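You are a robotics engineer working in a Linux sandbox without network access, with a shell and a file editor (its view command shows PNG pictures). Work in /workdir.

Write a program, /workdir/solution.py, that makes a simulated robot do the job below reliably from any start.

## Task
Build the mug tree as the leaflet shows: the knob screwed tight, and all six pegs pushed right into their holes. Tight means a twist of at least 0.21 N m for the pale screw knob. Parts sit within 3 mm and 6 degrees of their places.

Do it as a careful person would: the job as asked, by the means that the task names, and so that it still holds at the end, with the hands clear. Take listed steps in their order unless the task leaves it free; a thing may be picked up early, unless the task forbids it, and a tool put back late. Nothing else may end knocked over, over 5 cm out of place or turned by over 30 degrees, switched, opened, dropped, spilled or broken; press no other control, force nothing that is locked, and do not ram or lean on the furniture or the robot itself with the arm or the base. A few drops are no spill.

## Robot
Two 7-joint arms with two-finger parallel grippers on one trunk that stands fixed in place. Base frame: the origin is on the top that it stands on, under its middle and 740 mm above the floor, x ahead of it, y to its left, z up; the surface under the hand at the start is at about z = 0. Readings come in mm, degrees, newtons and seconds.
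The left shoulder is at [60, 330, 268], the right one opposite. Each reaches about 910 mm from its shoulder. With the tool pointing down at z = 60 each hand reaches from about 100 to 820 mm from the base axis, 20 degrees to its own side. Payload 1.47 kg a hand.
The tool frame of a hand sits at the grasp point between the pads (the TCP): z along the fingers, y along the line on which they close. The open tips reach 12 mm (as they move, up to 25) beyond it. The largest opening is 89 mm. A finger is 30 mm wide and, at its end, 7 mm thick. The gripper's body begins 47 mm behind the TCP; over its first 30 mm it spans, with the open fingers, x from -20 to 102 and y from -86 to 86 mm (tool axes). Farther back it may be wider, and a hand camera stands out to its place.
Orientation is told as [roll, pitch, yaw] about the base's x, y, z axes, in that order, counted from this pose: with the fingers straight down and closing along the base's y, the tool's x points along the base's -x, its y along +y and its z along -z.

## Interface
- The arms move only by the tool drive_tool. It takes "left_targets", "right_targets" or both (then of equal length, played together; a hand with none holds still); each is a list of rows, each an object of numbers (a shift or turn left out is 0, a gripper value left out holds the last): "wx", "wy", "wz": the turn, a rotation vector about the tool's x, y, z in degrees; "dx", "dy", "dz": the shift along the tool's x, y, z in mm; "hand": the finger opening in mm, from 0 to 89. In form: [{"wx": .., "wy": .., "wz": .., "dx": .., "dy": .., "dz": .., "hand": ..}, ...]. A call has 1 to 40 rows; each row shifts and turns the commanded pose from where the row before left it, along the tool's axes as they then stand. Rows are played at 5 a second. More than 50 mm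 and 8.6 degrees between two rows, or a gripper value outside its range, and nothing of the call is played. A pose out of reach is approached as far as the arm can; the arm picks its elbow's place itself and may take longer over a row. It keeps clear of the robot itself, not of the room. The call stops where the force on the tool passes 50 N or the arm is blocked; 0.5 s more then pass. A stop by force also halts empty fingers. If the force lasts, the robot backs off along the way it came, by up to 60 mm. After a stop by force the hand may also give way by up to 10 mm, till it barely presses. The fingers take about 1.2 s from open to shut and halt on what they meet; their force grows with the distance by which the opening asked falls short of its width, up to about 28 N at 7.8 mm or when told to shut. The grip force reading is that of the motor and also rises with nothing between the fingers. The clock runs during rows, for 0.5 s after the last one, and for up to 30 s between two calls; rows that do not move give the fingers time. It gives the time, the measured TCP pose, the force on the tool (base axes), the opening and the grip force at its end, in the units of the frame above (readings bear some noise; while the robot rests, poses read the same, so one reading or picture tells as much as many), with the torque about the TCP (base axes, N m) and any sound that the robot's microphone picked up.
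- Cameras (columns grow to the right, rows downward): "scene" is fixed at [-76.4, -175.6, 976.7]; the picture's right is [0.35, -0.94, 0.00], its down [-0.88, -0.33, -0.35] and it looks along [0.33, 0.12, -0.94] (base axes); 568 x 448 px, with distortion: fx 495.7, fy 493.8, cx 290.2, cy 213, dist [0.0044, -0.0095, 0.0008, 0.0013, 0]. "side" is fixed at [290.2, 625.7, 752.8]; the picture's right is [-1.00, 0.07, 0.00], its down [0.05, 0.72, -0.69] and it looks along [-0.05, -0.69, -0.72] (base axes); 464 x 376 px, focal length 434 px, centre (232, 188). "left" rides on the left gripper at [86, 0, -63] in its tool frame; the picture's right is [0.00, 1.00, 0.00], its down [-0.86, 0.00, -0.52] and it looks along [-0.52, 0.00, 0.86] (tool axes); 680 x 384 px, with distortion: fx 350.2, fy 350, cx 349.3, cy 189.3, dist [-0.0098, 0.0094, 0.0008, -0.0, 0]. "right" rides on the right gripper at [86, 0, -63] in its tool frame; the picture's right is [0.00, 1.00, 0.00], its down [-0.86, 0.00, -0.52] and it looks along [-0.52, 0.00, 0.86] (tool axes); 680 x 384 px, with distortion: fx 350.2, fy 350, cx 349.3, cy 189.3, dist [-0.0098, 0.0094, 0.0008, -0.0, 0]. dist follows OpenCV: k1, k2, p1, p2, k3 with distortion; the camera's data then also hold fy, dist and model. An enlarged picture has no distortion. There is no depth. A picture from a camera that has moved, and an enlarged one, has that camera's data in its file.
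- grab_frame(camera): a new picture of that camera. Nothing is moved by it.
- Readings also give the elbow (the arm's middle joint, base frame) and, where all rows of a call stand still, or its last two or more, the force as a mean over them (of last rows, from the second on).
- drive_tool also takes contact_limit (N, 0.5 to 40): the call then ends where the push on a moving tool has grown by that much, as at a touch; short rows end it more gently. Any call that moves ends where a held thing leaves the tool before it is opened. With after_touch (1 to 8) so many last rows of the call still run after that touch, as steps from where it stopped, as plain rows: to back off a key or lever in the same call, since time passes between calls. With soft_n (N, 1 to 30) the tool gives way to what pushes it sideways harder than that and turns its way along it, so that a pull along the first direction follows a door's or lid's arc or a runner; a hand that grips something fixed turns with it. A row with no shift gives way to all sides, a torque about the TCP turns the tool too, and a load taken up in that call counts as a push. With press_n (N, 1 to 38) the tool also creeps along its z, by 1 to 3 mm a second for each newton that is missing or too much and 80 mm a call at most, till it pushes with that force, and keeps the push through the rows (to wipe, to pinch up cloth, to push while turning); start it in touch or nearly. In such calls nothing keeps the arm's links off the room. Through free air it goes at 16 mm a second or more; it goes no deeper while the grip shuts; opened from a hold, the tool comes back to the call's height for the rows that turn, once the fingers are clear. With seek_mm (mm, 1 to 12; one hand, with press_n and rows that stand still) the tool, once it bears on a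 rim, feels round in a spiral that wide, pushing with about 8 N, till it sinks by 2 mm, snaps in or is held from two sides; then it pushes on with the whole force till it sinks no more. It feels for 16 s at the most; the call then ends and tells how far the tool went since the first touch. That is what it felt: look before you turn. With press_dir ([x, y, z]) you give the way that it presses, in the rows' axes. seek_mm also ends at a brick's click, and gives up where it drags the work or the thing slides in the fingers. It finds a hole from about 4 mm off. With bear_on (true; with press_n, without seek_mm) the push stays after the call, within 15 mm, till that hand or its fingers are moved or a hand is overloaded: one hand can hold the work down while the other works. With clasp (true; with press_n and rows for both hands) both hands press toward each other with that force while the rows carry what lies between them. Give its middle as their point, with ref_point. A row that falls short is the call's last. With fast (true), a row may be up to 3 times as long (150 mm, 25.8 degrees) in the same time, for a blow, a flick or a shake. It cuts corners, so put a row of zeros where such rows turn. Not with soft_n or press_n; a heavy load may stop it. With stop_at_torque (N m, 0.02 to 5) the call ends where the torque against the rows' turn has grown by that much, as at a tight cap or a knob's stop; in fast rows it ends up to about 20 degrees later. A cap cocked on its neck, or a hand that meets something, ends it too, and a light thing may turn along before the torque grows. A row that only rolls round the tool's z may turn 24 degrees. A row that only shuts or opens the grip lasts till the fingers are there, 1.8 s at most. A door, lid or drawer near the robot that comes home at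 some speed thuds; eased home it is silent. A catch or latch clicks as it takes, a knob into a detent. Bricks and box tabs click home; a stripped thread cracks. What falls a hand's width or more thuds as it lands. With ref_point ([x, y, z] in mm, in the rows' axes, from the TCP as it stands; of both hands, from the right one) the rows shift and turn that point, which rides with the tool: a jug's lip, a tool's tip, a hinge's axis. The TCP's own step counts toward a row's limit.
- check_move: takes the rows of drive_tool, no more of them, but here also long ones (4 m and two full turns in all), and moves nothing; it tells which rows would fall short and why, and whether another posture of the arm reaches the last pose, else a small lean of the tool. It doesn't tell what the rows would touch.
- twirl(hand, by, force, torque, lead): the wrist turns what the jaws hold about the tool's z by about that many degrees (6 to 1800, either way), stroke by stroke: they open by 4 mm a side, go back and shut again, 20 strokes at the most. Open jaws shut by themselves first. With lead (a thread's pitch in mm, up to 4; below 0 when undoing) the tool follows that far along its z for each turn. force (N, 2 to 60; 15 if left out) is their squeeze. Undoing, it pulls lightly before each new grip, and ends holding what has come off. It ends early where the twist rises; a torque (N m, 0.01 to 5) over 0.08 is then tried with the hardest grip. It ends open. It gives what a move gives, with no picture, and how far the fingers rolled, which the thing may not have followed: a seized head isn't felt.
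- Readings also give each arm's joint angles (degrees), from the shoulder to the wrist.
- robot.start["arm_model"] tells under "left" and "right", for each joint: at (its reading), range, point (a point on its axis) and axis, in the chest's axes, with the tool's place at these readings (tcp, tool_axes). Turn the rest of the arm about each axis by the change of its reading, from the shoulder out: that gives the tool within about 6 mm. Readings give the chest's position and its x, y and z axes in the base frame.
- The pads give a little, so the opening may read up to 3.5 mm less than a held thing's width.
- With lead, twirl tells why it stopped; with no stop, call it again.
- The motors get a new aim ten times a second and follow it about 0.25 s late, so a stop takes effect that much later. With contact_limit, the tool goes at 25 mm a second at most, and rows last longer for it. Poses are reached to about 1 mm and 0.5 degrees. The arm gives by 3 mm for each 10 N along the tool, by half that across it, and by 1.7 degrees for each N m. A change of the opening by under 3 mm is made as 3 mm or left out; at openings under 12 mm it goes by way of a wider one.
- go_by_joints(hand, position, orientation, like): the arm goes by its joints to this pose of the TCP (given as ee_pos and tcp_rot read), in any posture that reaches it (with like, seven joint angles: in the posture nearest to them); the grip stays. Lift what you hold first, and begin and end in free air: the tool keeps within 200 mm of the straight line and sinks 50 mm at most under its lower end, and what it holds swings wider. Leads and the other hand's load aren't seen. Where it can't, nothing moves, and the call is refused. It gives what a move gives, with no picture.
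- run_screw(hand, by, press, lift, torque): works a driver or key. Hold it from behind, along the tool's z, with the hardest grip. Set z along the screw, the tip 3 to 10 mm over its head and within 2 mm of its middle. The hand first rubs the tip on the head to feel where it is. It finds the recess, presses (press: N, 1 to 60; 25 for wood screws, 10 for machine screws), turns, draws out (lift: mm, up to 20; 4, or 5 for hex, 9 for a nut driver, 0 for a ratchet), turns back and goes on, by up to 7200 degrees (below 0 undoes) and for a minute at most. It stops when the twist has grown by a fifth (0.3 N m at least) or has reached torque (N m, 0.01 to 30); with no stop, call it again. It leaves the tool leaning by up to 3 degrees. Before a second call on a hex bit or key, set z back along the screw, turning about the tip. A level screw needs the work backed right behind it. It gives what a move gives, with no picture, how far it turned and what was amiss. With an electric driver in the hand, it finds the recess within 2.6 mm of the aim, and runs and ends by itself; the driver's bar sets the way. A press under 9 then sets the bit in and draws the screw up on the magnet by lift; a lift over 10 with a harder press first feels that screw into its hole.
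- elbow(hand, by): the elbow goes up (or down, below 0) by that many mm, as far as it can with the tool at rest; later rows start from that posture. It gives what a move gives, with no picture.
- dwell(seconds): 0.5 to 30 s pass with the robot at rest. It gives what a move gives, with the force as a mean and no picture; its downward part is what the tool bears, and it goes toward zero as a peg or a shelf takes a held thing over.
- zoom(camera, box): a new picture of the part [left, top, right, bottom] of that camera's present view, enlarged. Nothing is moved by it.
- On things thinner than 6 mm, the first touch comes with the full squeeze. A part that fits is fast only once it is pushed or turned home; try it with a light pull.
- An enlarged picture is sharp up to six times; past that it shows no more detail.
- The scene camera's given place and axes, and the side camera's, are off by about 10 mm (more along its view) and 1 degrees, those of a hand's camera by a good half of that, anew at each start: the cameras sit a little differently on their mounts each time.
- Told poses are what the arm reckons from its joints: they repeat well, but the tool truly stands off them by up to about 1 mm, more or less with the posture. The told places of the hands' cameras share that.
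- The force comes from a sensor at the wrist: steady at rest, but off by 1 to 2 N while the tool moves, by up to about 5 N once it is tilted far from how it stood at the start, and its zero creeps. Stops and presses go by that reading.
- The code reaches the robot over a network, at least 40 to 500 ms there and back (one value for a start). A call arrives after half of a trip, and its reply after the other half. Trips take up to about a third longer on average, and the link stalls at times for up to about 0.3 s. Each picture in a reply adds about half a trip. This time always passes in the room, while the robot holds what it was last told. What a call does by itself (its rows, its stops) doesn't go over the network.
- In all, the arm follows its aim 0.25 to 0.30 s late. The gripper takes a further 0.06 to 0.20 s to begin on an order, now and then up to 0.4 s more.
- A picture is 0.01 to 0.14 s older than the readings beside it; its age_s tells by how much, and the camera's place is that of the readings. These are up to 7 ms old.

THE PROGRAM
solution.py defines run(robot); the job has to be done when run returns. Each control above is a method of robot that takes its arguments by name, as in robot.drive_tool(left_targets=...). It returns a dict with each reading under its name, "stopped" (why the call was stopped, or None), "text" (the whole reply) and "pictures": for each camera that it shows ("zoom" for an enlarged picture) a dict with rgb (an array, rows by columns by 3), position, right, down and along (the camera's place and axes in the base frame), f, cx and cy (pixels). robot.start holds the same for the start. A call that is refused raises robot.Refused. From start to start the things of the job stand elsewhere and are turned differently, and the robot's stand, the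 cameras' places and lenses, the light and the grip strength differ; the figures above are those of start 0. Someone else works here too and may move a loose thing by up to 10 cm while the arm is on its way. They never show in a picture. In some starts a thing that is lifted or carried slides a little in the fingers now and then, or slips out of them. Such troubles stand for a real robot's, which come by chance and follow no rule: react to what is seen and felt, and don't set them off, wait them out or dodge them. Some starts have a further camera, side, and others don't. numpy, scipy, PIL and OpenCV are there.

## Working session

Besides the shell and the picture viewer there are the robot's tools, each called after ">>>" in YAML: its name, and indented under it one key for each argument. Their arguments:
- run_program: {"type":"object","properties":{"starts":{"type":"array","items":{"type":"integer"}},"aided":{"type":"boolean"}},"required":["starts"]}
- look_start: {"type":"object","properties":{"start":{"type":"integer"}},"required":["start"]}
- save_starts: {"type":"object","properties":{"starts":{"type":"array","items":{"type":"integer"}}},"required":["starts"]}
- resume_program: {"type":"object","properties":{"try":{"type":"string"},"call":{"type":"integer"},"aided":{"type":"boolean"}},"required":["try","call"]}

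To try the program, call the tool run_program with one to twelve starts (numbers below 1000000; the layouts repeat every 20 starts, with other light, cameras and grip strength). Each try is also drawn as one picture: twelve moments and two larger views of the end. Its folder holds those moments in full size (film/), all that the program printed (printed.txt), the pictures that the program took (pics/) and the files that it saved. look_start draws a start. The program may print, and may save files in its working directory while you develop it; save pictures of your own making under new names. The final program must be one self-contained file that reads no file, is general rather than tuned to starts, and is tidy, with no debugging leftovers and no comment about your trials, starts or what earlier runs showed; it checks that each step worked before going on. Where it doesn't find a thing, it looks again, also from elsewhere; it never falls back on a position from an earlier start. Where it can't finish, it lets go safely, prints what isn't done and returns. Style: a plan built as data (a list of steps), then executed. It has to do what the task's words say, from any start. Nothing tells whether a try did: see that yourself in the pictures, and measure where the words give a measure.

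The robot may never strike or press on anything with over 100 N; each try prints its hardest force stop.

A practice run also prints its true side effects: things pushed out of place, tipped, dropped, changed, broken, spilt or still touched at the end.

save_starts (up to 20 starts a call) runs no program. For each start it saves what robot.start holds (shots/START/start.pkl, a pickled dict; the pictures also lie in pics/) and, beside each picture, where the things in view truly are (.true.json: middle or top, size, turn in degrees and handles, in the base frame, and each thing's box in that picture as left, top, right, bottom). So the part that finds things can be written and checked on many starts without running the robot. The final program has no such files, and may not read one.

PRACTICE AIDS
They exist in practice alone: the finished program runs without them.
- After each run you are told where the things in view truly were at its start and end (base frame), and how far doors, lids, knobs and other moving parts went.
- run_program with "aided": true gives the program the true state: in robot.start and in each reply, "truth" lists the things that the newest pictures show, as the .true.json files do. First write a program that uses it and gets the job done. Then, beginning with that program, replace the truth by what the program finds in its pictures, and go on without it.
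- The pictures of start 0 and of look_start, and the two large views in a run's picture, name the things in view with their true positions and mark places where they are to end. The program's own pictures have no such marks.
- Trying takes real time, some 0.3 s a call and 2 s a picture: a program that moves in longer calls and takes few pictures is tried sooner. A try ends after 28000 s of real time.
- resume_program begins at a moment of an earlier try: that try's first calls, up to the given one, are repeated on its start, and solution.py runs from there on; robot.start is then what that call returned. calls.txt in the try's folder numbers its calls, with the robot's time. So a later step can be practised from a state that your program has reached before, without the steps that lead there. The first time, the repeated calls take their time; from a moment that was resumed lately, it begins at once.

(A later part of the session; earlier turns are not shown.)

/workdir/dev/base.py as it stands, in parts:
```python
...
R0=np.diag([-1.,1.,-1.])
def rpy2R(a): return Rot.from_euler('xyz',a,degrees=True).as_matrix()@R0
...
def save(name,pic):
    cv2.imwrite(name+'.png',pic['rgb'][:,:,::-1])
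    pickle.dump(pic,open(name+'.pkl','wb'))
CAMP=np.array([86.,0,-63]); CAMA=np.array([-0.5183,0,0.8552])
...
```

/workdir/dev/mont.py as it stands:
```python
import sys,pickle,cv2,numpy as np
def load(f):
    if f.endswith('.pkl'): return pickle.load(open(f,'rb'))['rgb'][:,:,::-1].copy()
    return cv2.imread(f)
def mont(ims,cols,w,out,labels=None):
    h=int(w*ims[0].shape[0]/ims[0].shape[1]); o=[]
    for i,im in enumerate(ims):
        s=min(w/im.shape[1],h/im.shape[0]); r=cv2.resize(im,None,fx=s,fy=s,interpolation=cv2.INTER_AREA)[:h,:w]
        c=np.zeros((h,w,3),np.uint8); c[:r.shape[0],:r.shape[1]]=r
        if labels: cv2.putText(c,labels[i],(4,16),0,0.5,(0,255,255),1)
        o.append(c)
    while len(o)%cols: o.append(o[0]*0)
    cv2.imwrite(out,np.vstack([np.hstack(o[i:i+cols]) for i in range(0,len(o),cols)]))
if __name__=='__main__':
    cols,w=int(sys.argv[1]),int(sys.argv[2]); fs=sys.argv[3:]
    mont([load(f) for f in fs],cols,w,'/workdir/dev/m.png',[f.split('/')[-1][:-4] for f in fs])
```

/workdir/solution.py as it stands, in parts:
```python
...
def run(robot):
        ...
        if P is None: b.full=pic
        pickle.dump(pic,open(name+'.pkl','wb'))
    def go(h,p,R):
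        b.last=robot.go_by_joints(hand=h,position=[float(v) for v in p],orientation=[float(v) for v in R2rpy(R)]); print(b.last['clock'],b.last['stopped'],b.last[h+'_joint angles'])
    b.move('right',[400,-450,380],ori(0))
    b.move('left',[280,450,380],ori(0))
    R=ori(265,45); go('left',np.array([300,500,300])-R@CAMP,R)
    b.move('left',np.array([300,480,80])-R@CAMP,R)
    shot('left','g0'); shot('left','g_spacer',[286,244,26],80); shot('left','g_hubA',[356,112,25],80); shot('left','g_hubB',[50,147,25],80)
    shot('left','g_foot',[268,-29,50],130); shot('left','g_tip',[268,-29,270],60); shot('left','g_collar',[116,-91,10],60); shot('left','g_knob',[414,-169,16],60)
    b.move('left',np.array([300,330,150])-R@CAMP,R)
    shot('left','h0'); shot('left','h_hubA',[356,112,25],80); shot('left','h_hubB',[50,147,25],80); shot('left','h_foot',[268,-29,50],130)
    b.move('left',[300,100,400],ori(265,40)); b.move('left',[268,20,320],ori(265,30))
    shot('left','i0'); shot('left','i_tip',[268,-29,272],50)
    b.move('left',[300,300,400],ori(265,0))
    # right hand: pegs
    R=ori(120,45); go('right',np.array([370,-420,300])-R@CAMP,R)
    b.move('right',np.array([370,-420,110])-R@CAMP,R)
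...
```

View /workdir/dev/m.png

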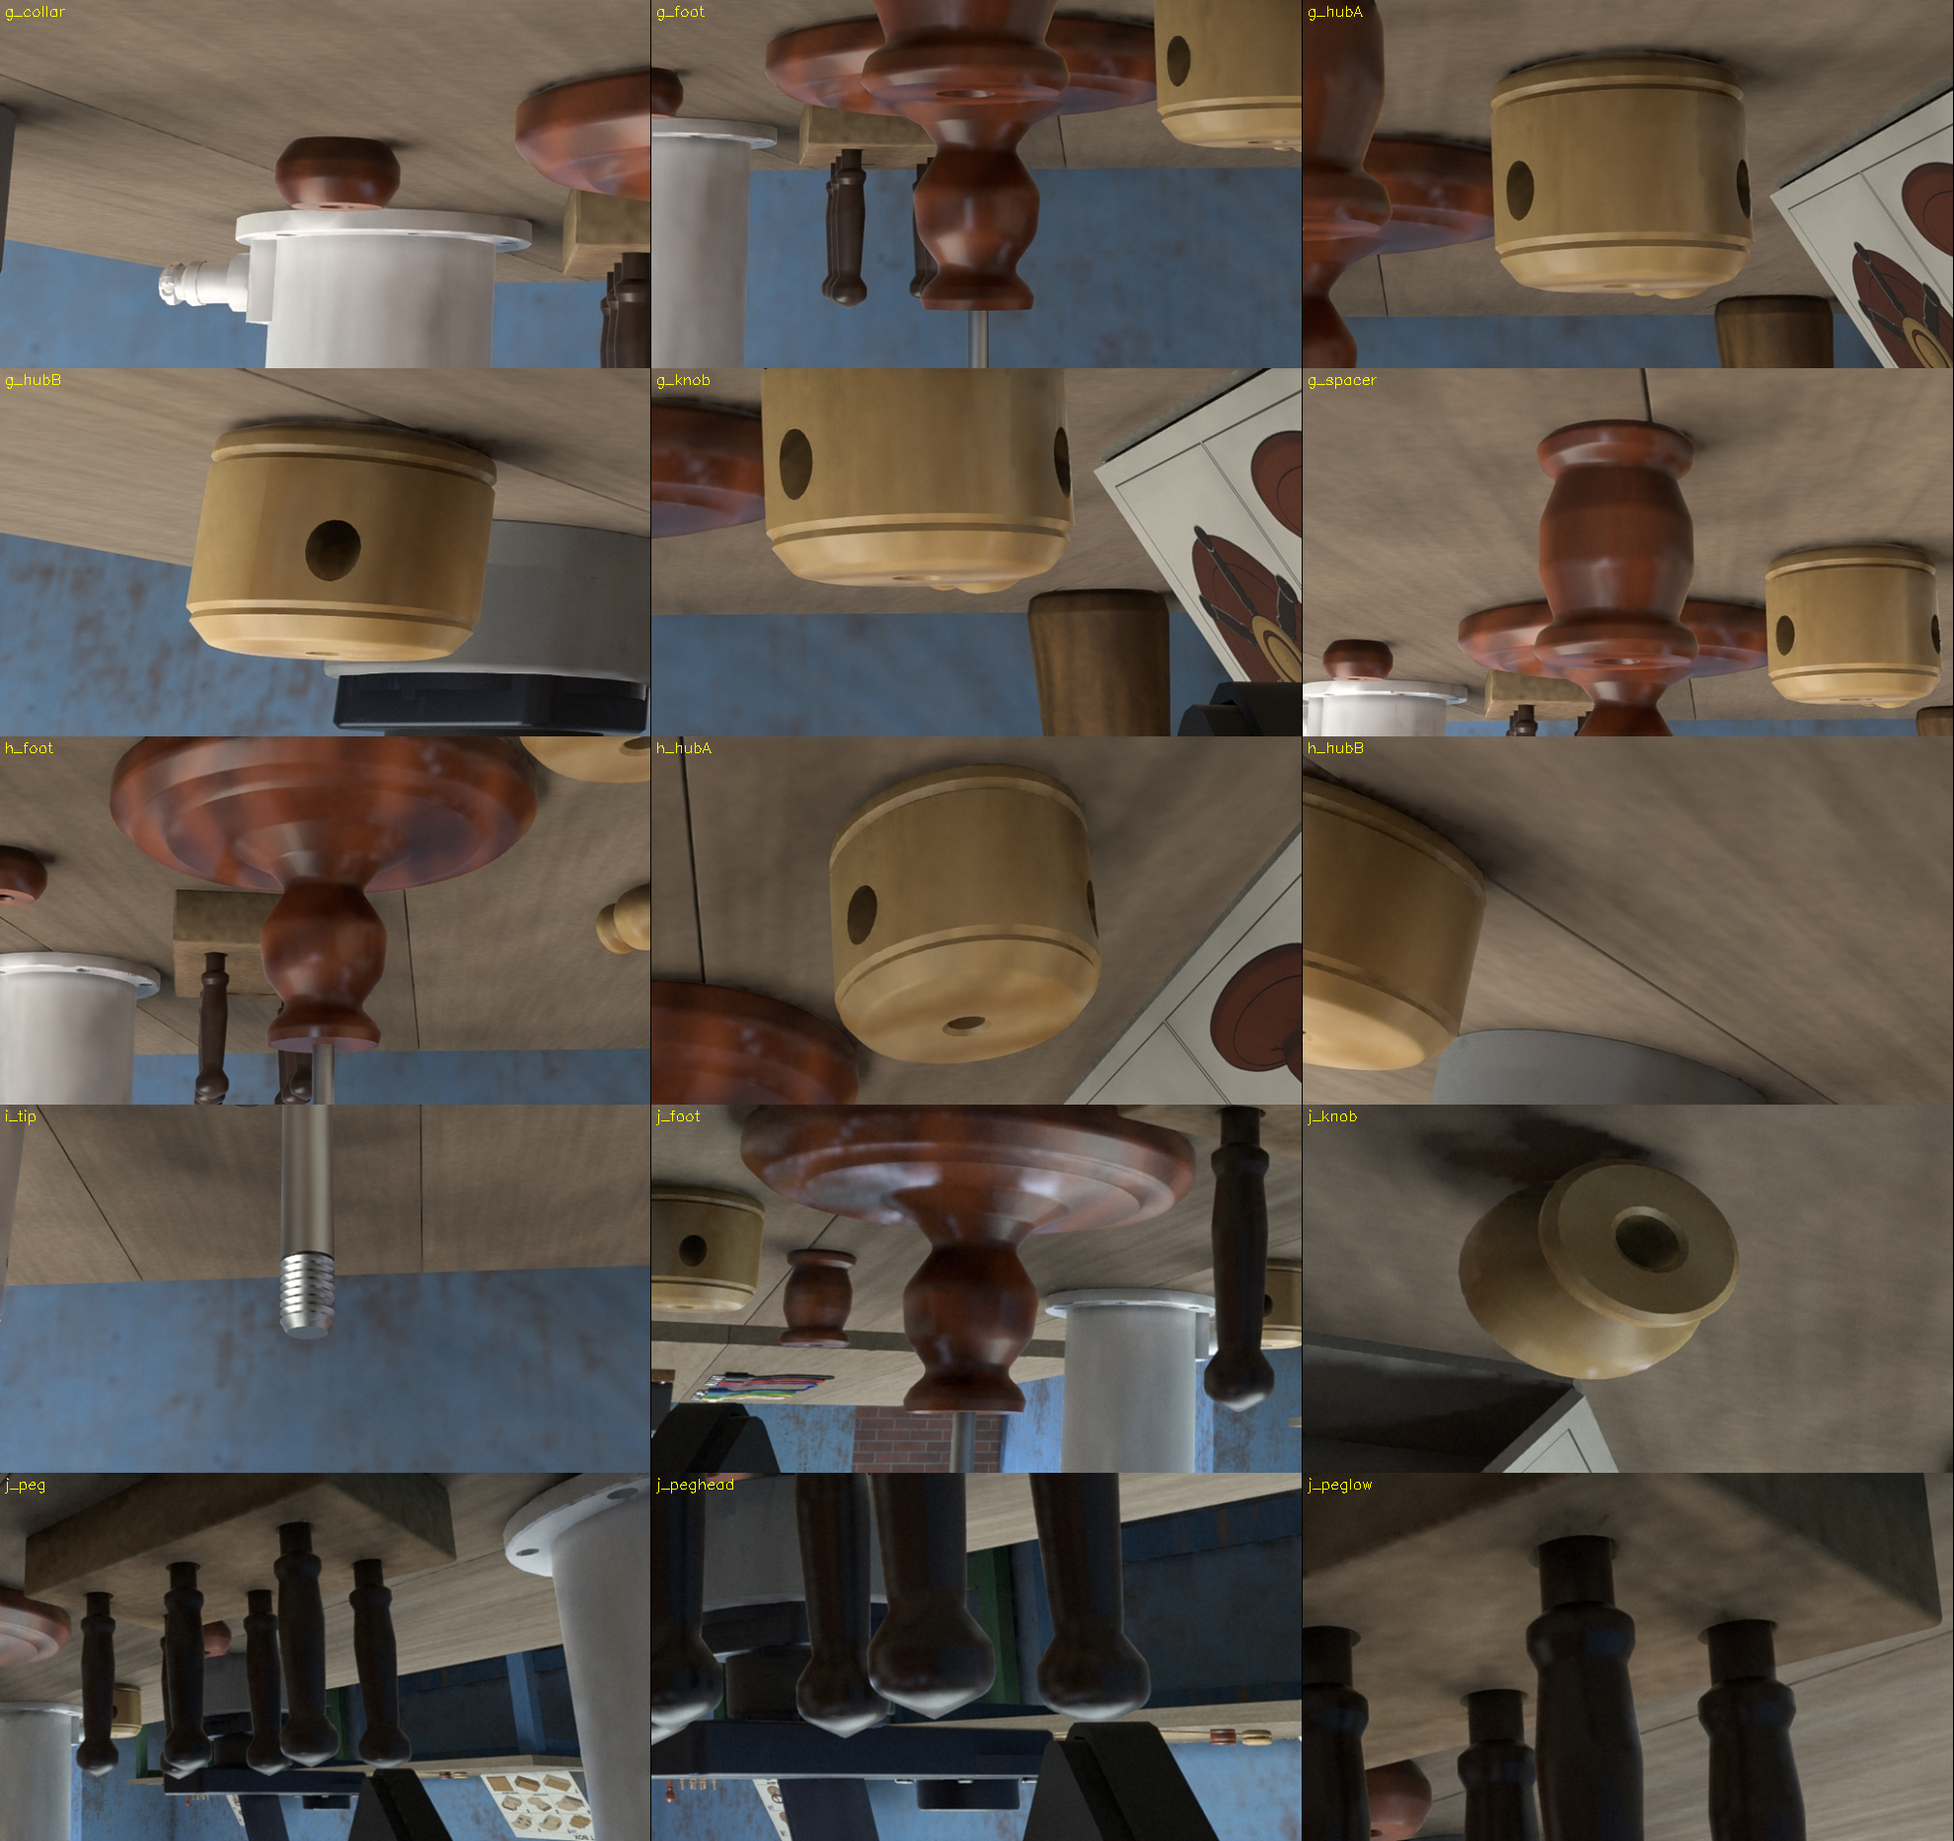

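```bash
cd /workdir
mkdir -p src; cat > dev/tcal.py <<'E'
import sys,time; sys.path.insert(0,'/workdir/dev')
from base import *
from scipy.optimize import least_squares
class View:
    def __init__(s,pic,mount=np.zeros(6)):
        s.rgb=pic['rgb']; s.f=np.array([pic['f'],pic.get('fy',pic['f'])]); s.c=np.array([pic['cx'],pic['cy']])
        if 'dist' in pic:
            K=np.array([[s.f[0],0,s.c[0]],[0,s.f[1],s.c[1]],[0,0,1]]); s.rgb=cv2.undistort(s.rgb,K,np.array(pic['dist']))
        u,_,vt=np.linalg.svd(np.c_[pic['right'],pic['down'],pic['along']]); s.R0=u@vt; s.p0=np.array(pic['position'],float); s.remount(mount)
    def remount(s,m):
        s.R=s.R0@Rot.from_rotvec(m[:3],degrees=True).as_matrix(); s.p=s.p0+s.R0@m[3:]
    def project(s,P):
        v=(np.asarray(P)-s.p)@s.R; return v[...,:2]/v[...,2:]*s.f+s.c
    def rays(s,uv):
        uv=np.asarray(uv,float); return np.concatenate([(uv-s.c)/s.f,np.ones(uv.shape[:-1]+(1,))],-1)@s.R.T
    def on_plane(s,uv,z=0):
        d=s.rays(uv); return s.p+d*((z-s.p[2])/d[...,2:])
def plan_view(v,lo,shape,res=1.0):
    x,y=np.meshgrid(lo[0]+res*np.arange(shape[0]),lo[1]+res*np.arange(shape[1]),indexing='ij')
    P=np.stack([x,y,0*x],-1); uv=v.project(P).astype(np.float32)
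    g=np.log(v.rgb.astype(np.float32).mean(2)+8)
    ok=np.ones(g.shape,np.uint8); ok[:4]=ok[-4:]=0; ok[:,:4]=ok[:,-4:]=0; ok[235:,40:240]=0; ok[235:,440:660]=0
    im=cv2.remap(g,uv[...,0],uv[...,1],cv2.INTER_CUBIC,borderMode=cv2.BORDER_REPLICATE); m=cv2.remap(ok,uv[...,0],uv[...,1],cv2.INTER_NEAREST)>0
    m&=((P-v.p)@v.R[:,2]>50)&(np.linalg.norm(P-v.p,axis=-1)<1.8*v.p[2])
    im=cv2.GaussianBlur(im,(0,0),1.2)-cv2.GaussianBlur(im,(0,0),6)
    im/=np.sqrt(cv2.GaussianBlur(im*im,(0,0),6))+0.004
    return im,m
def matches(views,lo,shape,reach,half=24):
    maps=[plan_view(v,lo,shape) for v in views]; out=[]
    for i in range(len(views)):
        for j in range(i):
            (a,ma),(b,mb)=maps[i],maps[j]; both=cv2.erode((ma&mb).astype(np.uint8),np.ones((2*half+1,)*2))
            h=half+reach
            for x in range(h,shape[0]-h,half):
                for y in range(h,shape[1]-h,half):
                    if not both[x,y]: continue
                    s=cv2.matchTemplate(b[x-h:x+h+1,y-h:y+h+1],a[x-half:x+half+1,y-half:y+half+1],cv2.TM_CCOEFF_NORMED)
                    k,l=np.unravel_index(s.argmax(),s.shape)
                    if s[k,l]<0.45 or not(0<k<2*reach and 0<l<2*reach): continue
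                    g=np.array([s[k+1,l]-s[k-1,l],s[k,l+1]-s[k,l-1]])/2
                    xy=(s[k+1,l+1]+s[k-1,l-1]-s[k+1,l-1]-s[k-1,l+1])/4
                    H=-np.array([[s[k+1,l]+s[k-1,l]-2*s[k,l],xy],[xy,s[k,l+1]+s[k,l-1]-2*s[k,l]]])
                    w,V=np.linalg.eigh(H)
                    if w[0]<=1e-3: continue
                    d=np.array([k,l])-reach+np.clip(np.linalg.solve(H,g),-1,1)
                    P=np.array([lo[0]+x,lo[1]+y,0.])
                    out.append((i,j,*views[i].project(P),*views[j].project(P+[*d,0]),*((V*np.sqrt(w/0.1)).T.ravel()),s[k,l]))
    return np.array(out)
def calibrate(pics,verbose=False):
    views=[View(p) for p in pics]; m=np.zeros(6)
    mid=np.mean([v.on_plane(v.c) for v in views],0); lo=mid[:2]-330
    def res(x,M):
        for v in views: v.remount(x)
        A=np.zeros((len(M),3)); B=A.copy()
        for k,v in enumerate(views):
            s=M[:,0]==k; A[s]=v.on_plane(M[s,2:4]); s=M[:,1]==k; B[s]=v.on_plane(M[s,4:6])
        return np.einsum('nij,nj->ni',M[:,6:10].reshape(-1,2,2),(A-B)[:,:2]).ravel()
    for reach,scales in ((24,(4,1.5,0.6)),(4,(0.4,))):
        for v in views: v.remount(m)
        M=matches(views,lo,(660,660),reach)
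        for sc in scales:
            r=least_squares(lambda x:np.r_[res(x,M),x/[5,5,5,50,50,50]],m,loss='cauchy',f_scale=sc); m=r.x
        e=np.linalg.norm(res(m,M).reshape(-1,2),axis=1)
        if verbose: print(reach,len(M),(e<0.8).sum(),np.median(e).round(2),m.round(2),np.median(M[:,-1]).round(2))
    return m
if __name__=='__main__':
    pics=[pickle.load(open(f'/workdir/runs/003_start0/cal{k}.pkl','rb')) for k in range(10)]
    for sub in ([0,1,2,3,4,5,6,7,8,9],[0,3,4],[0,1,4,5],[1,5,6],[0,4,7],[2,3,5],[0,1,3,5]):
        t=time.time(); calibrate([pics[k] for k in sub],True); print(sub,time.time()-t)
E
python3 dev/tcal.py
python3 - <<'E'
import sys; sys.path.insert(0,'/workdir/dev')
from base import *
for s in range(0,20,3):
  st=pickle.load(open(f'/workdir/shots/{s}/start.pkl','rb'))
  for h in ('left','right'):
    p=st['pictures'][h]; R=rpy2R(st[h+'_tcp_rot']); print(s,h,(R.T@(p['position']-st[h+'_ee_pos'])).round(1),(R.T@p['along']).round(3),p['cx'],p['cy'],p['dist'],end=' | ')
  print()
E
```

```text
24 9007 5543 0.6 [ -0.37  -0.11   0.2    4.66  -0.6  -14.46] 0.83
4 7517 6046 0.46 [ -0.37  -0.14   0.21   4.9   -0.58 -15.11] 0.85
[0, 1, 2, 3, 4, 5, 6, 7, 8, 9] 14.740483522415161
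24 561 330 0.7 [-1.2510e+01  1.1363e+02 -1.1584e+02  3.2000e-01 -6.6700e+00  4.6628e+02] 0.82
0 left [ 86.8  -0.  -63.6] [-0.517  0.     0.856] 349.3 189.3 [-0.0098  0.0094  0.0008 -0.      0.    ] | 0 right [ 86.2   0.  -62.4] [-0.517 -0.001  0.856] 349.3 189.3 [-0.0098  0.0094  0.0008 -0.      0.    ] | 
3 left [ 85.8   0.  -63.2] [-0.518 -0.001  0.855] 349.3 189.3 [-0.0098  0.0094  0.0008 -0.      0.    ] | 3 right [ 86.2   0.  -62.5] [-0.518 -0.001  0.856] 349.3 189.3 [-0.0098  0.0094  0.0008 -0.      0.    ] | 
6 left [ 86.    0.4 -63.1] [-0.516  0.001  0.856] 349.3 189.3 [-0.0098  0.0094  0.0008 -0.      0.    ] | 6 right [ 86.1   0.2 -62.7] [-0.516 -0.001  0.857] 349.3 189.3 [-0.0098  0.0094  0.0008 -0.      0.    ] | 
9 left [ 86.1  -0.  -63.6] [-0.518 -0.001  0.856] 349.3 189.3 [-0.0098  0.0094  0.0008 -0.      0.    ] | 9 right [ 86.   -0.1 -62.2] [-0.518  0.     0.856] 349.3 189.3 [-0.0098  0.0094  0.0008 -0.      0.    ] | 
12 left [ 86.7   0.1 -63.2] [-0.516 -0.001  0.856] 349.3 189.3 [-0.0098  0.0094  0.0008 -0.      0.    ] | 12 right [ 86.2   0.1 -62.3] [-0.517 -0.002  0.856] 349.3 189.3 [-0.0098  0.0094  0.0008 -0.      0.    ] | 
15 left [ 85.9  -0.3 -63.4] [-0.517  0.     0.856] 349.3 189.3 [-0.0098  0.0094  0.0008 -0.      0.    ] | 15 right [ 86.2  -0.  -62.2] [-0.516 -0.001  0.857] 349.3 189.3 [-0.0098  0.0094  0.0008 -0.      0.    ] | 
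18 left [ 86.2  -0.6 -63.5] [-0.519  0.001  0.855] 349.3 189.3 [-0.0098  0.0094  0.0008 -0.      0.    ] | 18 right [ 86.2  -0.2 -62.5] [-0.519  0.     0.855] 349.3 189.3 [-0.0098  0.0094  0.0008 -0.      0.    ] | Traceback (most recent call last):
  File "/workdir/dev/tcal.py", line 69, in <module>
    t=time.time(); calibrate([pics[k] for k in sub],True); print(sub,time.time()-t)
                   ~~~~~~~~~^^^^^^^^^^^^^^^^^^^^^^^^^^^^^
  File "/workdir/dev/tcal.py", line 62, in calibrate
    r=least_squares(lambda x:np.r_[res(x,M),x/[5,5,5,50,50,50]],m,loss='cauchy',f_scale=sc); m=r.x
    return func(*args, **kwargs)
    vector_fun = VectorFunction(
        fun_wrapped,
    ...<6 lines>...
        workers=workers
    )
    self._update_fun()
    ~~~~~~~~~~~~~~~~^^
    self.f = self.fun_wrapped(xp_copy(self.x))
             ~~~~~~~~~~~~~~~~^^^^^^^^^^^^^^^^^
    return np.atleast_1d(self.fun(x))
                         ~~~~~~~~^^^
    return self.f(x, *self.args, **self.kwargs)
           ~~~~~~^^^^^^^^^^^^^^^^^^^^^^^^^^^^^^
  File "/workdir/dev/tcal.py", line 62, in <lambda>
    r=least_squares(lambda x:np.r_[res(x,M),x/[5,5,5,50,50,50]],m,loss='cauchy',f_scale=sc); m=r.x
                                   ~~~^^^^^
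  File "/workdir/dev/tcal.py", line 56, in res
    s=M[:,0]==k; A[s]=v.on_plane(M[s,2:4]); s=M[:,1]==k; B[s]=v.on_plane(M[s,4:6])
      ~^^^^^
IndexError: too many indices for array: array is 1-dimensional, but 2 were indexed
```

```bash
cd /workdir; python3 - <<'E'
s=open('dev/tcal.py').read()
s=s.replace("""        return np.einsum('nij,nj->ni',M[:,6:10].reshape(-1,2,2),(A-B)[:,:2]).ravel()""",
"""        k=400/np.mean([v.p[2] for v in views])
        return k*np.einsum('nij,nj->ni',M[:,6:10].reshape(-1,2,2),(A-B)[:,:2]).ravel()""")
s=s.replace("for sub in ([0,1,2,3,4,5,6,7,8,9],[0,3,4],[0,1,4,5],[1,5,6],[0,4,7],[2,3,5],[0,1,3,5]):","np.set_printoptions(suppress=True)\n    for sub in ([0,1,2,3,4,5,6,7,8,9],[0,3,4],[0,1,4,5],[1,5,6],[0,4,7],[2,3,5],[0,1,3,5]):")
open('dev/tcal.py','w').write(s)
E
python3 dev/tcal.py 2>&1 | tail -24
```

```text
24 9007 5839 0.54 [ -0.37  -0.12   0.23   4.75  -0.58 -16.59] 0.83
4 7636 6462 0.41 [ -0.37  -0.13   0.22   4.88  -0.56 -16.1 ] 0.85
[0, 1, 2, 3, 4, 5, 6, 7, 8, 9] 16.135427474975586
24 561 424 0.31 [ -0.33  -3.63   5.85  35.66   2.54 -51.23] 0.82
4 572 535 0.24 [ -0.34  -2.66   4.25  27.25   1.61 -51.28] 0.83
[0, 3, 4] 1.4039666652679443
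24 1251 832 0.56 [ -0.49  -0.21   0.71   5.68  -1.48 -29.81] 0.85
4 1154 974 0.43 [ -0.48  -0.19   0.71   5.42  -1.39 -29.03] 0.86
[0, 1, 4, 5] 2.575316905975342
24 564 378 0.29 [-0.26 -0.09 -0.37  4.31  0.32  5.54] 0.86
4 414 372 0.18 [-0.28 -0.12 -0.19  4.65  0.25 -3.56] 0.89
[1, 5, 6] 1.315244436264038
24 558 432 0.34 [-0.38 -0.26  0.33  5.43 -1.08 18.59] 0.82
4 473 405 0.33 [-0.38 -0.24  0.26  5.18 -1.09 22.43] 0.84
[0, 4, 7] 1.4607512950897217
24 543 366 0.37 [ -0.25  -0.22   0.21   5.68   0.15 -14.54] 0.81
4 480 424 0.26 [ -0.28  -0.14   0.06   4.93  -0.14 -12.28] 0.84
[2, 3, 5] 1.4385576248168945
24 1172 831 0.42 [ -0.35  -0.28   0.58   6.45  -0.47 -38.33] 0.84
4 1111 1011 0.32 [ -0.34  -0.24   0.4    5.99  -0.35 -34.28] 0.85
[0, 1, 3, 5] 2.5241599082946777
```

```bash
cd /workdir; python3 - <<'E'
import cv2,numpy as np,pickle
ims=[]
for s,h in ((0,'left'),(1,'left'),(2,'right'),(5,'right'),(9,'left'),(14,'right')):
    p=pickle.load(open(f'shots/{s}/start.pkl','rb'))['pictures'][h]['rgb'][230:,:,::-1]
    ims.append((255*(p/255.)**0.6).astype(np.uint8))
a=np.vstack([np.hstack(ims[i:i+2]) for i in (0,2,4)])
z=[(255*(pickle.load(open(f'runs/003_start0/fingz{o}.pkl','rb'))['rgb'][:384,:,::-1]/255.)**0.6).astype(np.uint8) for o in (70,0)]
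cv2.imwrite('dev/m.png',np.vstack([a,np.hstack(z)]))
E
```

```text
(no output)
```

View /workdir/dev/m.png

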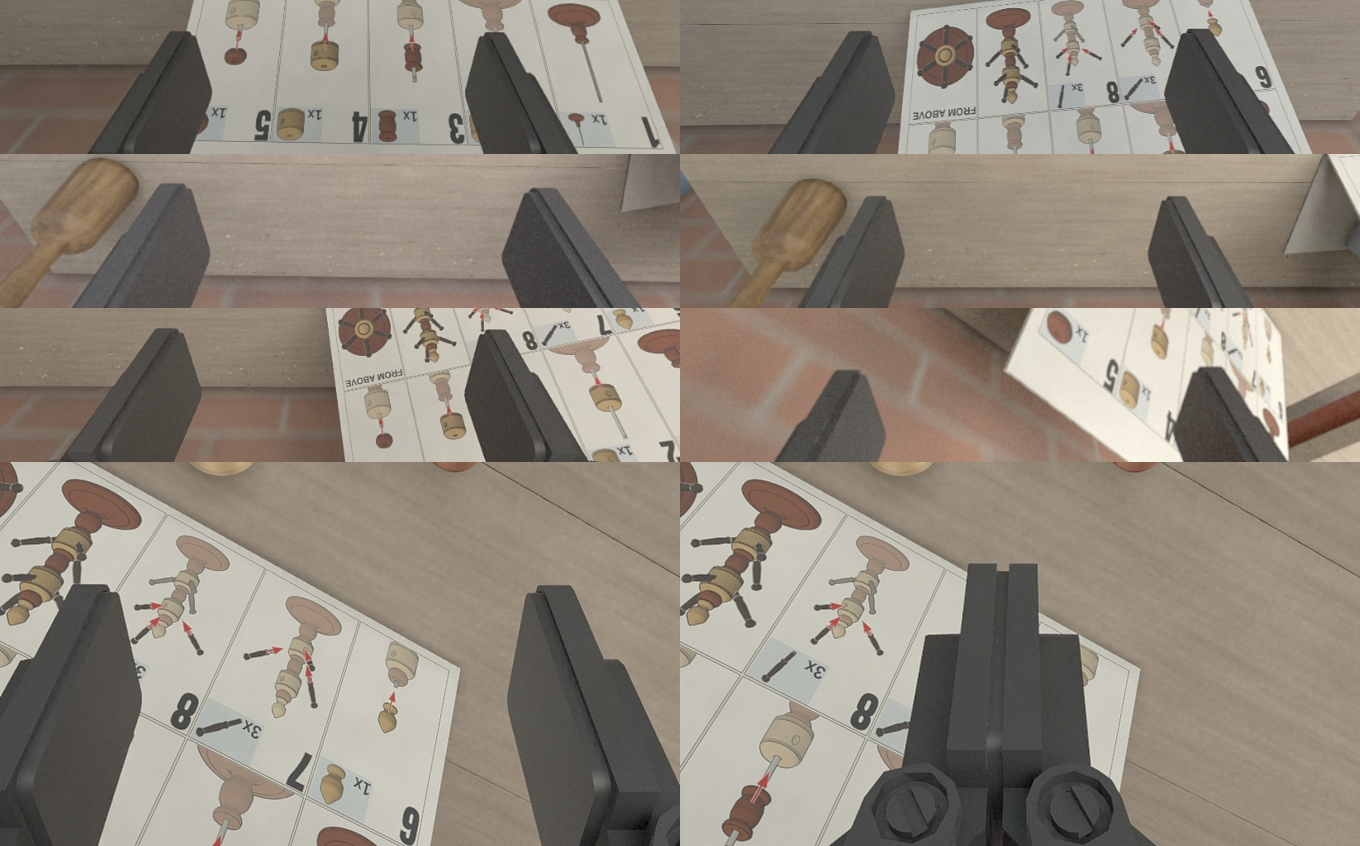

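```bash
cd /workdir; cat > dev/fcal.py <<'E'
import sys,time; sys.path.insert(0,'/workdir/dev')
from tcal import *
np.set_printoptions(suppress=True,linewidth=200)
CAMR=np.array([[0,-.8552,-.5183],[1,0,0],[0,-.5183,.8552]]); u,_,vt=np.linalg.svd(CAMR); CAMR=u@vt
def tipz(o): return 12+np.sqrt(55**2-(o/2-8.93)**2)-42.04
def edges(o,g):
    h=o/2+g[0]; t=tipz(o); P=[];D=[];I=[]
    for s in (1,-1):
        segs=[((9,h,t+g[1]),(-9,h,t+g[1]),(0,-1,1),10),((-g[2],h,t-7),(-g[2],h,t-34),(-1,-1,0),14),
              ((g[3],h+g[4],t-5),(g[3],h+g[4],t-14),(0,1,0),6),((g[5],h+3,t+g[6]),(g[5],h+5,t+g[6]),(0,0,1),3),
              ((g[7],h+g[8],t-22),(g[7],h+g[8],t-32),(0,1,0),6)]
        for k,(a,b,n,N) in enumerate(segs):
            if k<2 and o<45: continue
            a,b,n=[np.array(v,float)*[1,s,1] for v in (a,b,n)]
            for f in np.linspace(0,1,N): P.append(a+(b-a)*f); D.append([(b-a)/np.linalg.norm(b-a),n]); I.append(k)
    return np.array(P),np.array(D),np.array(I)
def toolview(pic):
    v=View(pic); v.R0=CAMR; v.p0=CAMP; v.remount(np.zeros(6)); v.g=cv2.GaussianBlur(v.rgb.astype(np.float32).mean(2),(0,0),0.7); return v
def measure(v,o,g,reach):
    P,D,I=edges(o,g); uv=v.project(P); t=v.project(P+.1*D[:,0])-uv; t/=np.linalg.norm(t,axis=1)[:,None]; n=t[:,::-1]*[1,-1]
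    n*=np.sign(((v.project(P+.1*D[:,1])-uv)*n).sum(1))[:,None]
    s=np.arange(-reach-1,reach+1.01,.25); q=(uv[:,None]+n[:,None]*s[:,None]).astype(np.float32)
    a=cv2.remap(v.g,q[...,0],q[...,1],cv2.INTER_CUBIC); d=a[:,8:]-a[:,:-8]; k=d.argmax(1); w=np.maximum(d-0.5*d.max(1,keepdims=True),0)*(np.abs(np.arange(d.shape[1])-k[:,None])<8)
    off=(w*s[4:-4]).sum(1)/(w.sum(1)+1e-9); H,W=v.g.shape
    ok=(d.max(1)>8)&(uv[:,1]<H-reach-4)&(uv[:,0]>reach+3)&(uv[:,0]<W-reach-4)&(uv[:,1]>reach+3)
    return uv+n*off[:,None],n,ok,I
if __name__=='__main__':
    d='/workdir/runs/003_start0/'
    pics=[pickle.load(open(d+f'cal{k}.pkl','rb')) for k in range(10)]; views=[View(p) for p in pics]
    m=np.array([-.3,-.12,.15,4.7,-.3,-13.]); g=np.array([0,-.5,14.5,15,7,14,-.5,15,12.])
    for v in views: v.remount(m)
    import os
    if not os.path.exists('/tmp/M.npy'): np.save('/tmp/M.npy',matches(views,np.array([20,-130]),(660,660),4))
    M=np.load('/tmp/M.npy')
    def tres(x):
        for v in views: v.remount(x)
        A=np.zeros((len(M),3)); B=A.copy()
        for k,v in enumerate(views):
            s=M[:,0]==k; A[s]=v.on_plane(M[s,2:4]); s=M[:,1]==k; B[s]=v.on_plane(M[s,4:6])
        return 400/np.mean([v.p[2] for v in views])*np.einsum('nij,nj->ni',M[:,6:10].reshape(-1,2,2),(A-B)[:,:2]).ravel()
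    F=[(toolview(pickle.load(open(d+f'fing{z}{n}.pkl','rb'))),o) for z in ('','z') for n,o in ((89,88.8),(70,70),(50,50.1),(30,30),(12,12))]
    for tw in (0.1,0):
      for reach in (10,5,3,2):
        for v,o in F: v.remount(m)
        obs=[measure(v,o,g,reach*v.f[0]/350) for v,o in F]
        def fres(m,g):
            out=[]
            for (v,o),(q,n,ok,I) in zip(F,obs):
                v.remount(m); out.append((((v.project(edges(o,g)[0])-q)*n).sum(1)*350/v.f[0])[ok])
            return np.concatenate(out)
        g0=g.copy()
        r=least_squares(lambda x:np.r_[fres(x[:6],x[6:]),tw*tres(x[:6]) if tw else [],(x[6:]-g0)*.05],np.r_[m,g],loss='soft_l1',f_scale=.2); m,g=r.x[:6],r.x[6:]
        e=fres(m,g); print(tw,reach,m.round(2),g.round(2),len(e),np.median(np.abs(e)).round(3))
    I=np.concatenate([I[ok] for q,n,ok,I in obs]); print([np.std(e[I==k]).round(2) for k in range(5)])
    ims=[]
    for v,o in F[5:9]:
        im=v.rgb[:384,:,::-1].copy()
        for q in v.project(edges(o,g)[0]): cv2.circle(im,tuple(np.round(q).astype(int)),1,(0,0,255),-1)
        ims.append(im)
    cv2.imwrite('dev/m.png',np.vstack([np.hstack(ims[:2]),np.hstack(ims[2:])]))
E
python3 dev/fcal.py
```

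```text
0.1 10 [ -0.31  -0.    -0.14   3.77  -0.16 -13.97] [-0.26 -6.52 11.28 18.62  7.18 19.12 -7.85 10.68 14.07] 518 0.16
0.1 5 [ -0.34  -0.    -0.11   3.81  -0.36 -15.41] [-0.24 -7.56 10.45 19.42  7.15 18.43 -7.07 11.36 14.15] 526 0.145
0.1 3 [ -0.34  -0.    -0.11   3.8   -0.4  -15.48] [-0.22 -7.59 10.42 19.54  7.11 18.46 -7.09 11.44 14.12] 520 0.146
0.1 2 [ -0.34  -0.    -0.11   3.8   -0.39 -15.51] [-0.22 -7.63 10.41 19.5   7.12 18.53 -7.2  11.45 14.11] 520 0.149
0 10 [  0.27  -0.08  -0.14   3.95   0.3  -14.86] [-0.26 -6.52 10.45 19.34  7.2  19.26 -7.02 11.13 14.22] 519 0.155
0 5 [  0.32  -0.11  -0.11   4.03   0.23 -14.59] [-0.24 -6.13 10.54 19.41  7.16 19.63 -7.12 11.08 14.22] 528 0.132
0 3 [  0.3   -0.07  -0.11   3.95   0.15 -14.52] [-0.22 -6.03 10.6  19.38  7.15 19.69 -7.13 11.14 14.17] 528 0.122
0 2 [  0.32  -0.07  -0.12   3.94   0.18 -14.51] [-0.22 -6.   10.6  19.37  7.16 19.73 -7.16 11.13 14.17] 527 0.119
[np.float64(0.34), np.float64(0.36), np.float64(0.5), np.float64(0.15), np.float64(0.33)]
```

```bash
cd /workdir; python3 - <<'E'
s=open('dev/fcal.py').read()
s=s.replace("m=np.array([-.3,-.12,.15,4.7,-.3,-13.])","m=np.array([-.3,-.12,0,3.9,-.3,-6.8])").replace("(x[6:]-g0)*.05]","(x[6:]-g0)*.05,20*(x[8]-x[9])]")
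s=s.replace("for tw in (0.1,0):","for tw in (0,0.03):")
open('dev/fcal.py','w').write(s)
E
python3 dev/fcal.py
```

```text
0 10 [ 0.38 -0.09 -0.15  3.96  1.68 -8.27] [-0.28 -1.48 14.93 14.93  7.21 15.01 -2.17  7.08 14.12] 479 0.141
0 5 [ 0.25 -0.12 -0.12  4.04  1.48 -8.3 ] [-0.26 -1.56 14.95 14.95  7.2  15.11 -2.39  6.68 14.23] 507 0.122
0 3 [ 0.23 -0.09 -0.11  4.    1.39 -8.26] [-0.24 -1.46 14.98 14.98  7.17 15.15 -2.37  6.74 14.19] 512 0.118
0 2 [ 0.24 -0.07 -0.12  3.95  1.35 -8.21] [-0.23 -1.37 14.99 14.99  7.16 15.19 -2.32  6.79 14.16] 512 0.118
0.03 10 [-0.15 -0.04 -0.16  3.85  1.2  -8.78] [-0.29 -2.5  14.9  14.9   7.2  14.14 -2.19  6.79 14.21] 489 0.138
0.03 5 [-0.16 -0.04 -0.13  3.87  1.17 -8.81] [-0.25 -2.44 14.95 14.95  7.17 14.16 -2.19  6.84 14.18] 515 0.127
0.03 3 [-0.16 -0.04 -0.13  3.86  1.17 -8.81] [-0.25 -2.43 14.95 14.95  7.16 14.05 -2.05  6.86 14.16] 522 0.124
0.03 2 [-0.15 -0.03 -0.12  3.87  1.18 -8.88] [-0.23 -2.47 14.97 14.97  7.15 14.28 -2.38  6.89 14.14] 522 0.123
[np.float64(0.34), np.float64(0.34), np.float64(0.29), np.float64(0.13), np.float64(0.4)]
```

View /workdir/dev/m.png

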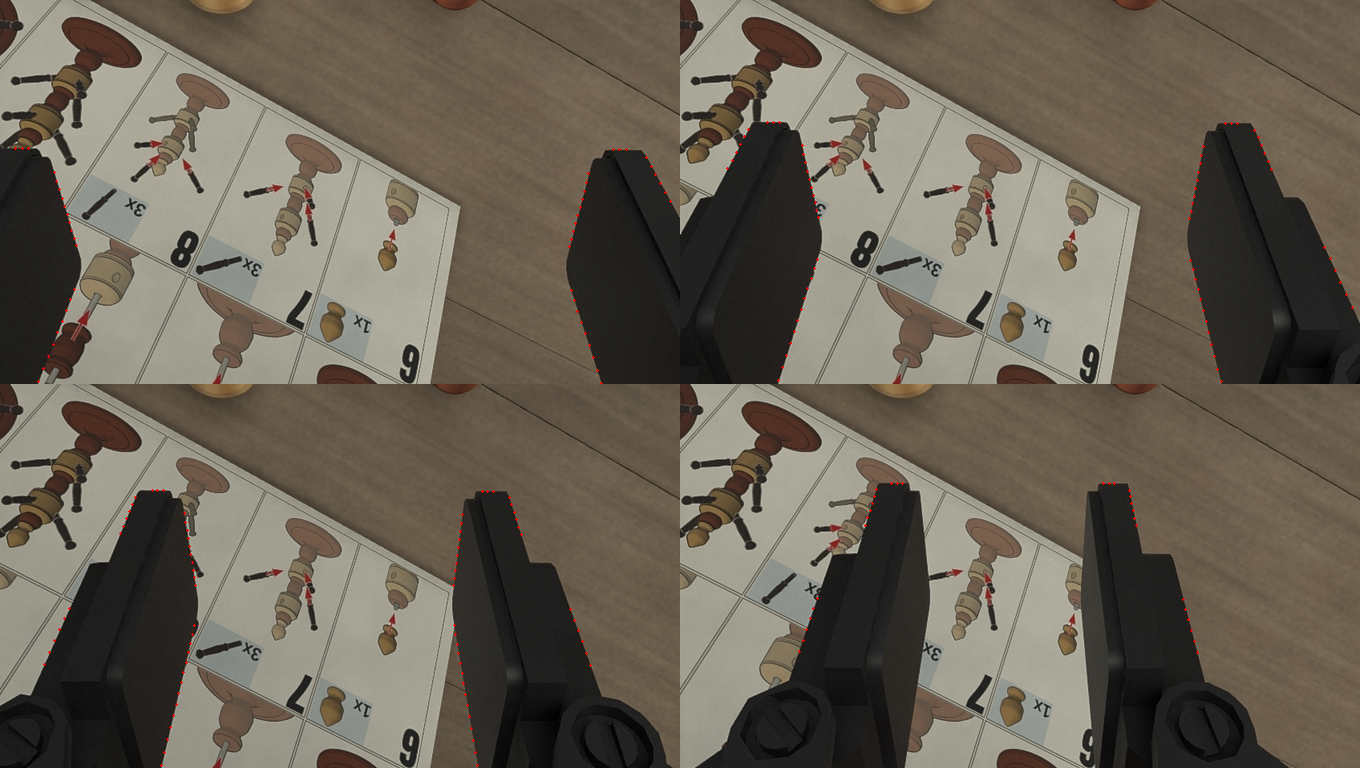

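```bash
cd /workdir
cat > dev/rect.py <<'E'
import sys; sys.path.insert(0,'/workdir/dev')
from fcal import *
def rect(v,xy,zr,rr,s):
    d=np.r_[np.array(xy)-v.p[:2],0]; d/=np.linalg.norm(d); e=np.cross(d,[0,0,1])
    r,z=np.meshgrid(np.arange(-rr,rr,1/s),np.arange(zr[1],zr[0],-1/s))
    uv=v.project(np.r_[xy,0]+r[...,None]*e+z[...,None]*[0,0,1]).astype(np.float32)
    im=cv2.remap(v.rgb,uv[...,0],uv[...,1],cv2.INTER_CUBIC)[:,:,::-1]; im=(255*(im/255.)**.6).astype(np.uint8); o=im.copy()
    for k in range(-rr//5*5,rr+1,5): cv2.line(o,(int((k+rr)*s),0),(int((k+rr)*s),im.shape[0]),(0,255,0) if k%10==0 else (255,255,255),1)
    for k in range(zr[0]//5*5,zr[1]+1,5):
        y=int((zr[1]-k)*s); cv2.line(o,(0,y),(im.shape[1],y),(0,255,0) if k%10==0 else (255,255,255),1)
    im=cv2.addWeighted(im,.75,o,.25,0)
    for k in range(zr[0]//10*10,zr[1]+1,10): cv2.putText(im,str(k),(2,int((zr[1]-k)*s)+4),0,.45,(0,255,255),1)
    print('elev',np.degrees(np.arctan2(v.p[2]-np.mean(zr),np.linalg.norm(v.p[:2]-xy))).round(1))
    return im
def side(ims):
    H=max(i.shape[0] for i in ims); return np.hstack([np.pad(i,((0,H-i.shape[0]),(0,6),(0,0))) for i in ims])
if __name__=='__main__':
    m=np.array([-.25,-.08,-.1,3.9,.5,-8]); L=lambda n,m=m:View(pickle.load(open(f'/workdir/runs/005_start0/{n}.pkl','rb')),m)
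    a=side([rect(L('g_hubB'),(50,147),(-6,56),35,8),rect(L('g_spacer'),(286,244),(-6,58),25,8),rect(L('g_collar'),(116,-91),(-5,27),23,12),rect(L('i_tip'),(268,-29),(258,286),10,16)])
    b=side([rect(L('g_foot'),(268,-29),(30,110),35,8),rect(L('j_foot',m*0),(268,-29),(-8,110),90,5.5)])
    W=max(a.shape[1],b.shape[1]); cv2.imwrite('dev/m.png',np.vstack([np.pad(i,((0,4),(0,W-i.shape[1]),(0,0))) for i in (a,b)]))
E
python3 dev/rect.py
```

```text
elev 7.7
elev 12.9
elev 6.7
elev 21.0
elev 1.3
elev 8.2
```

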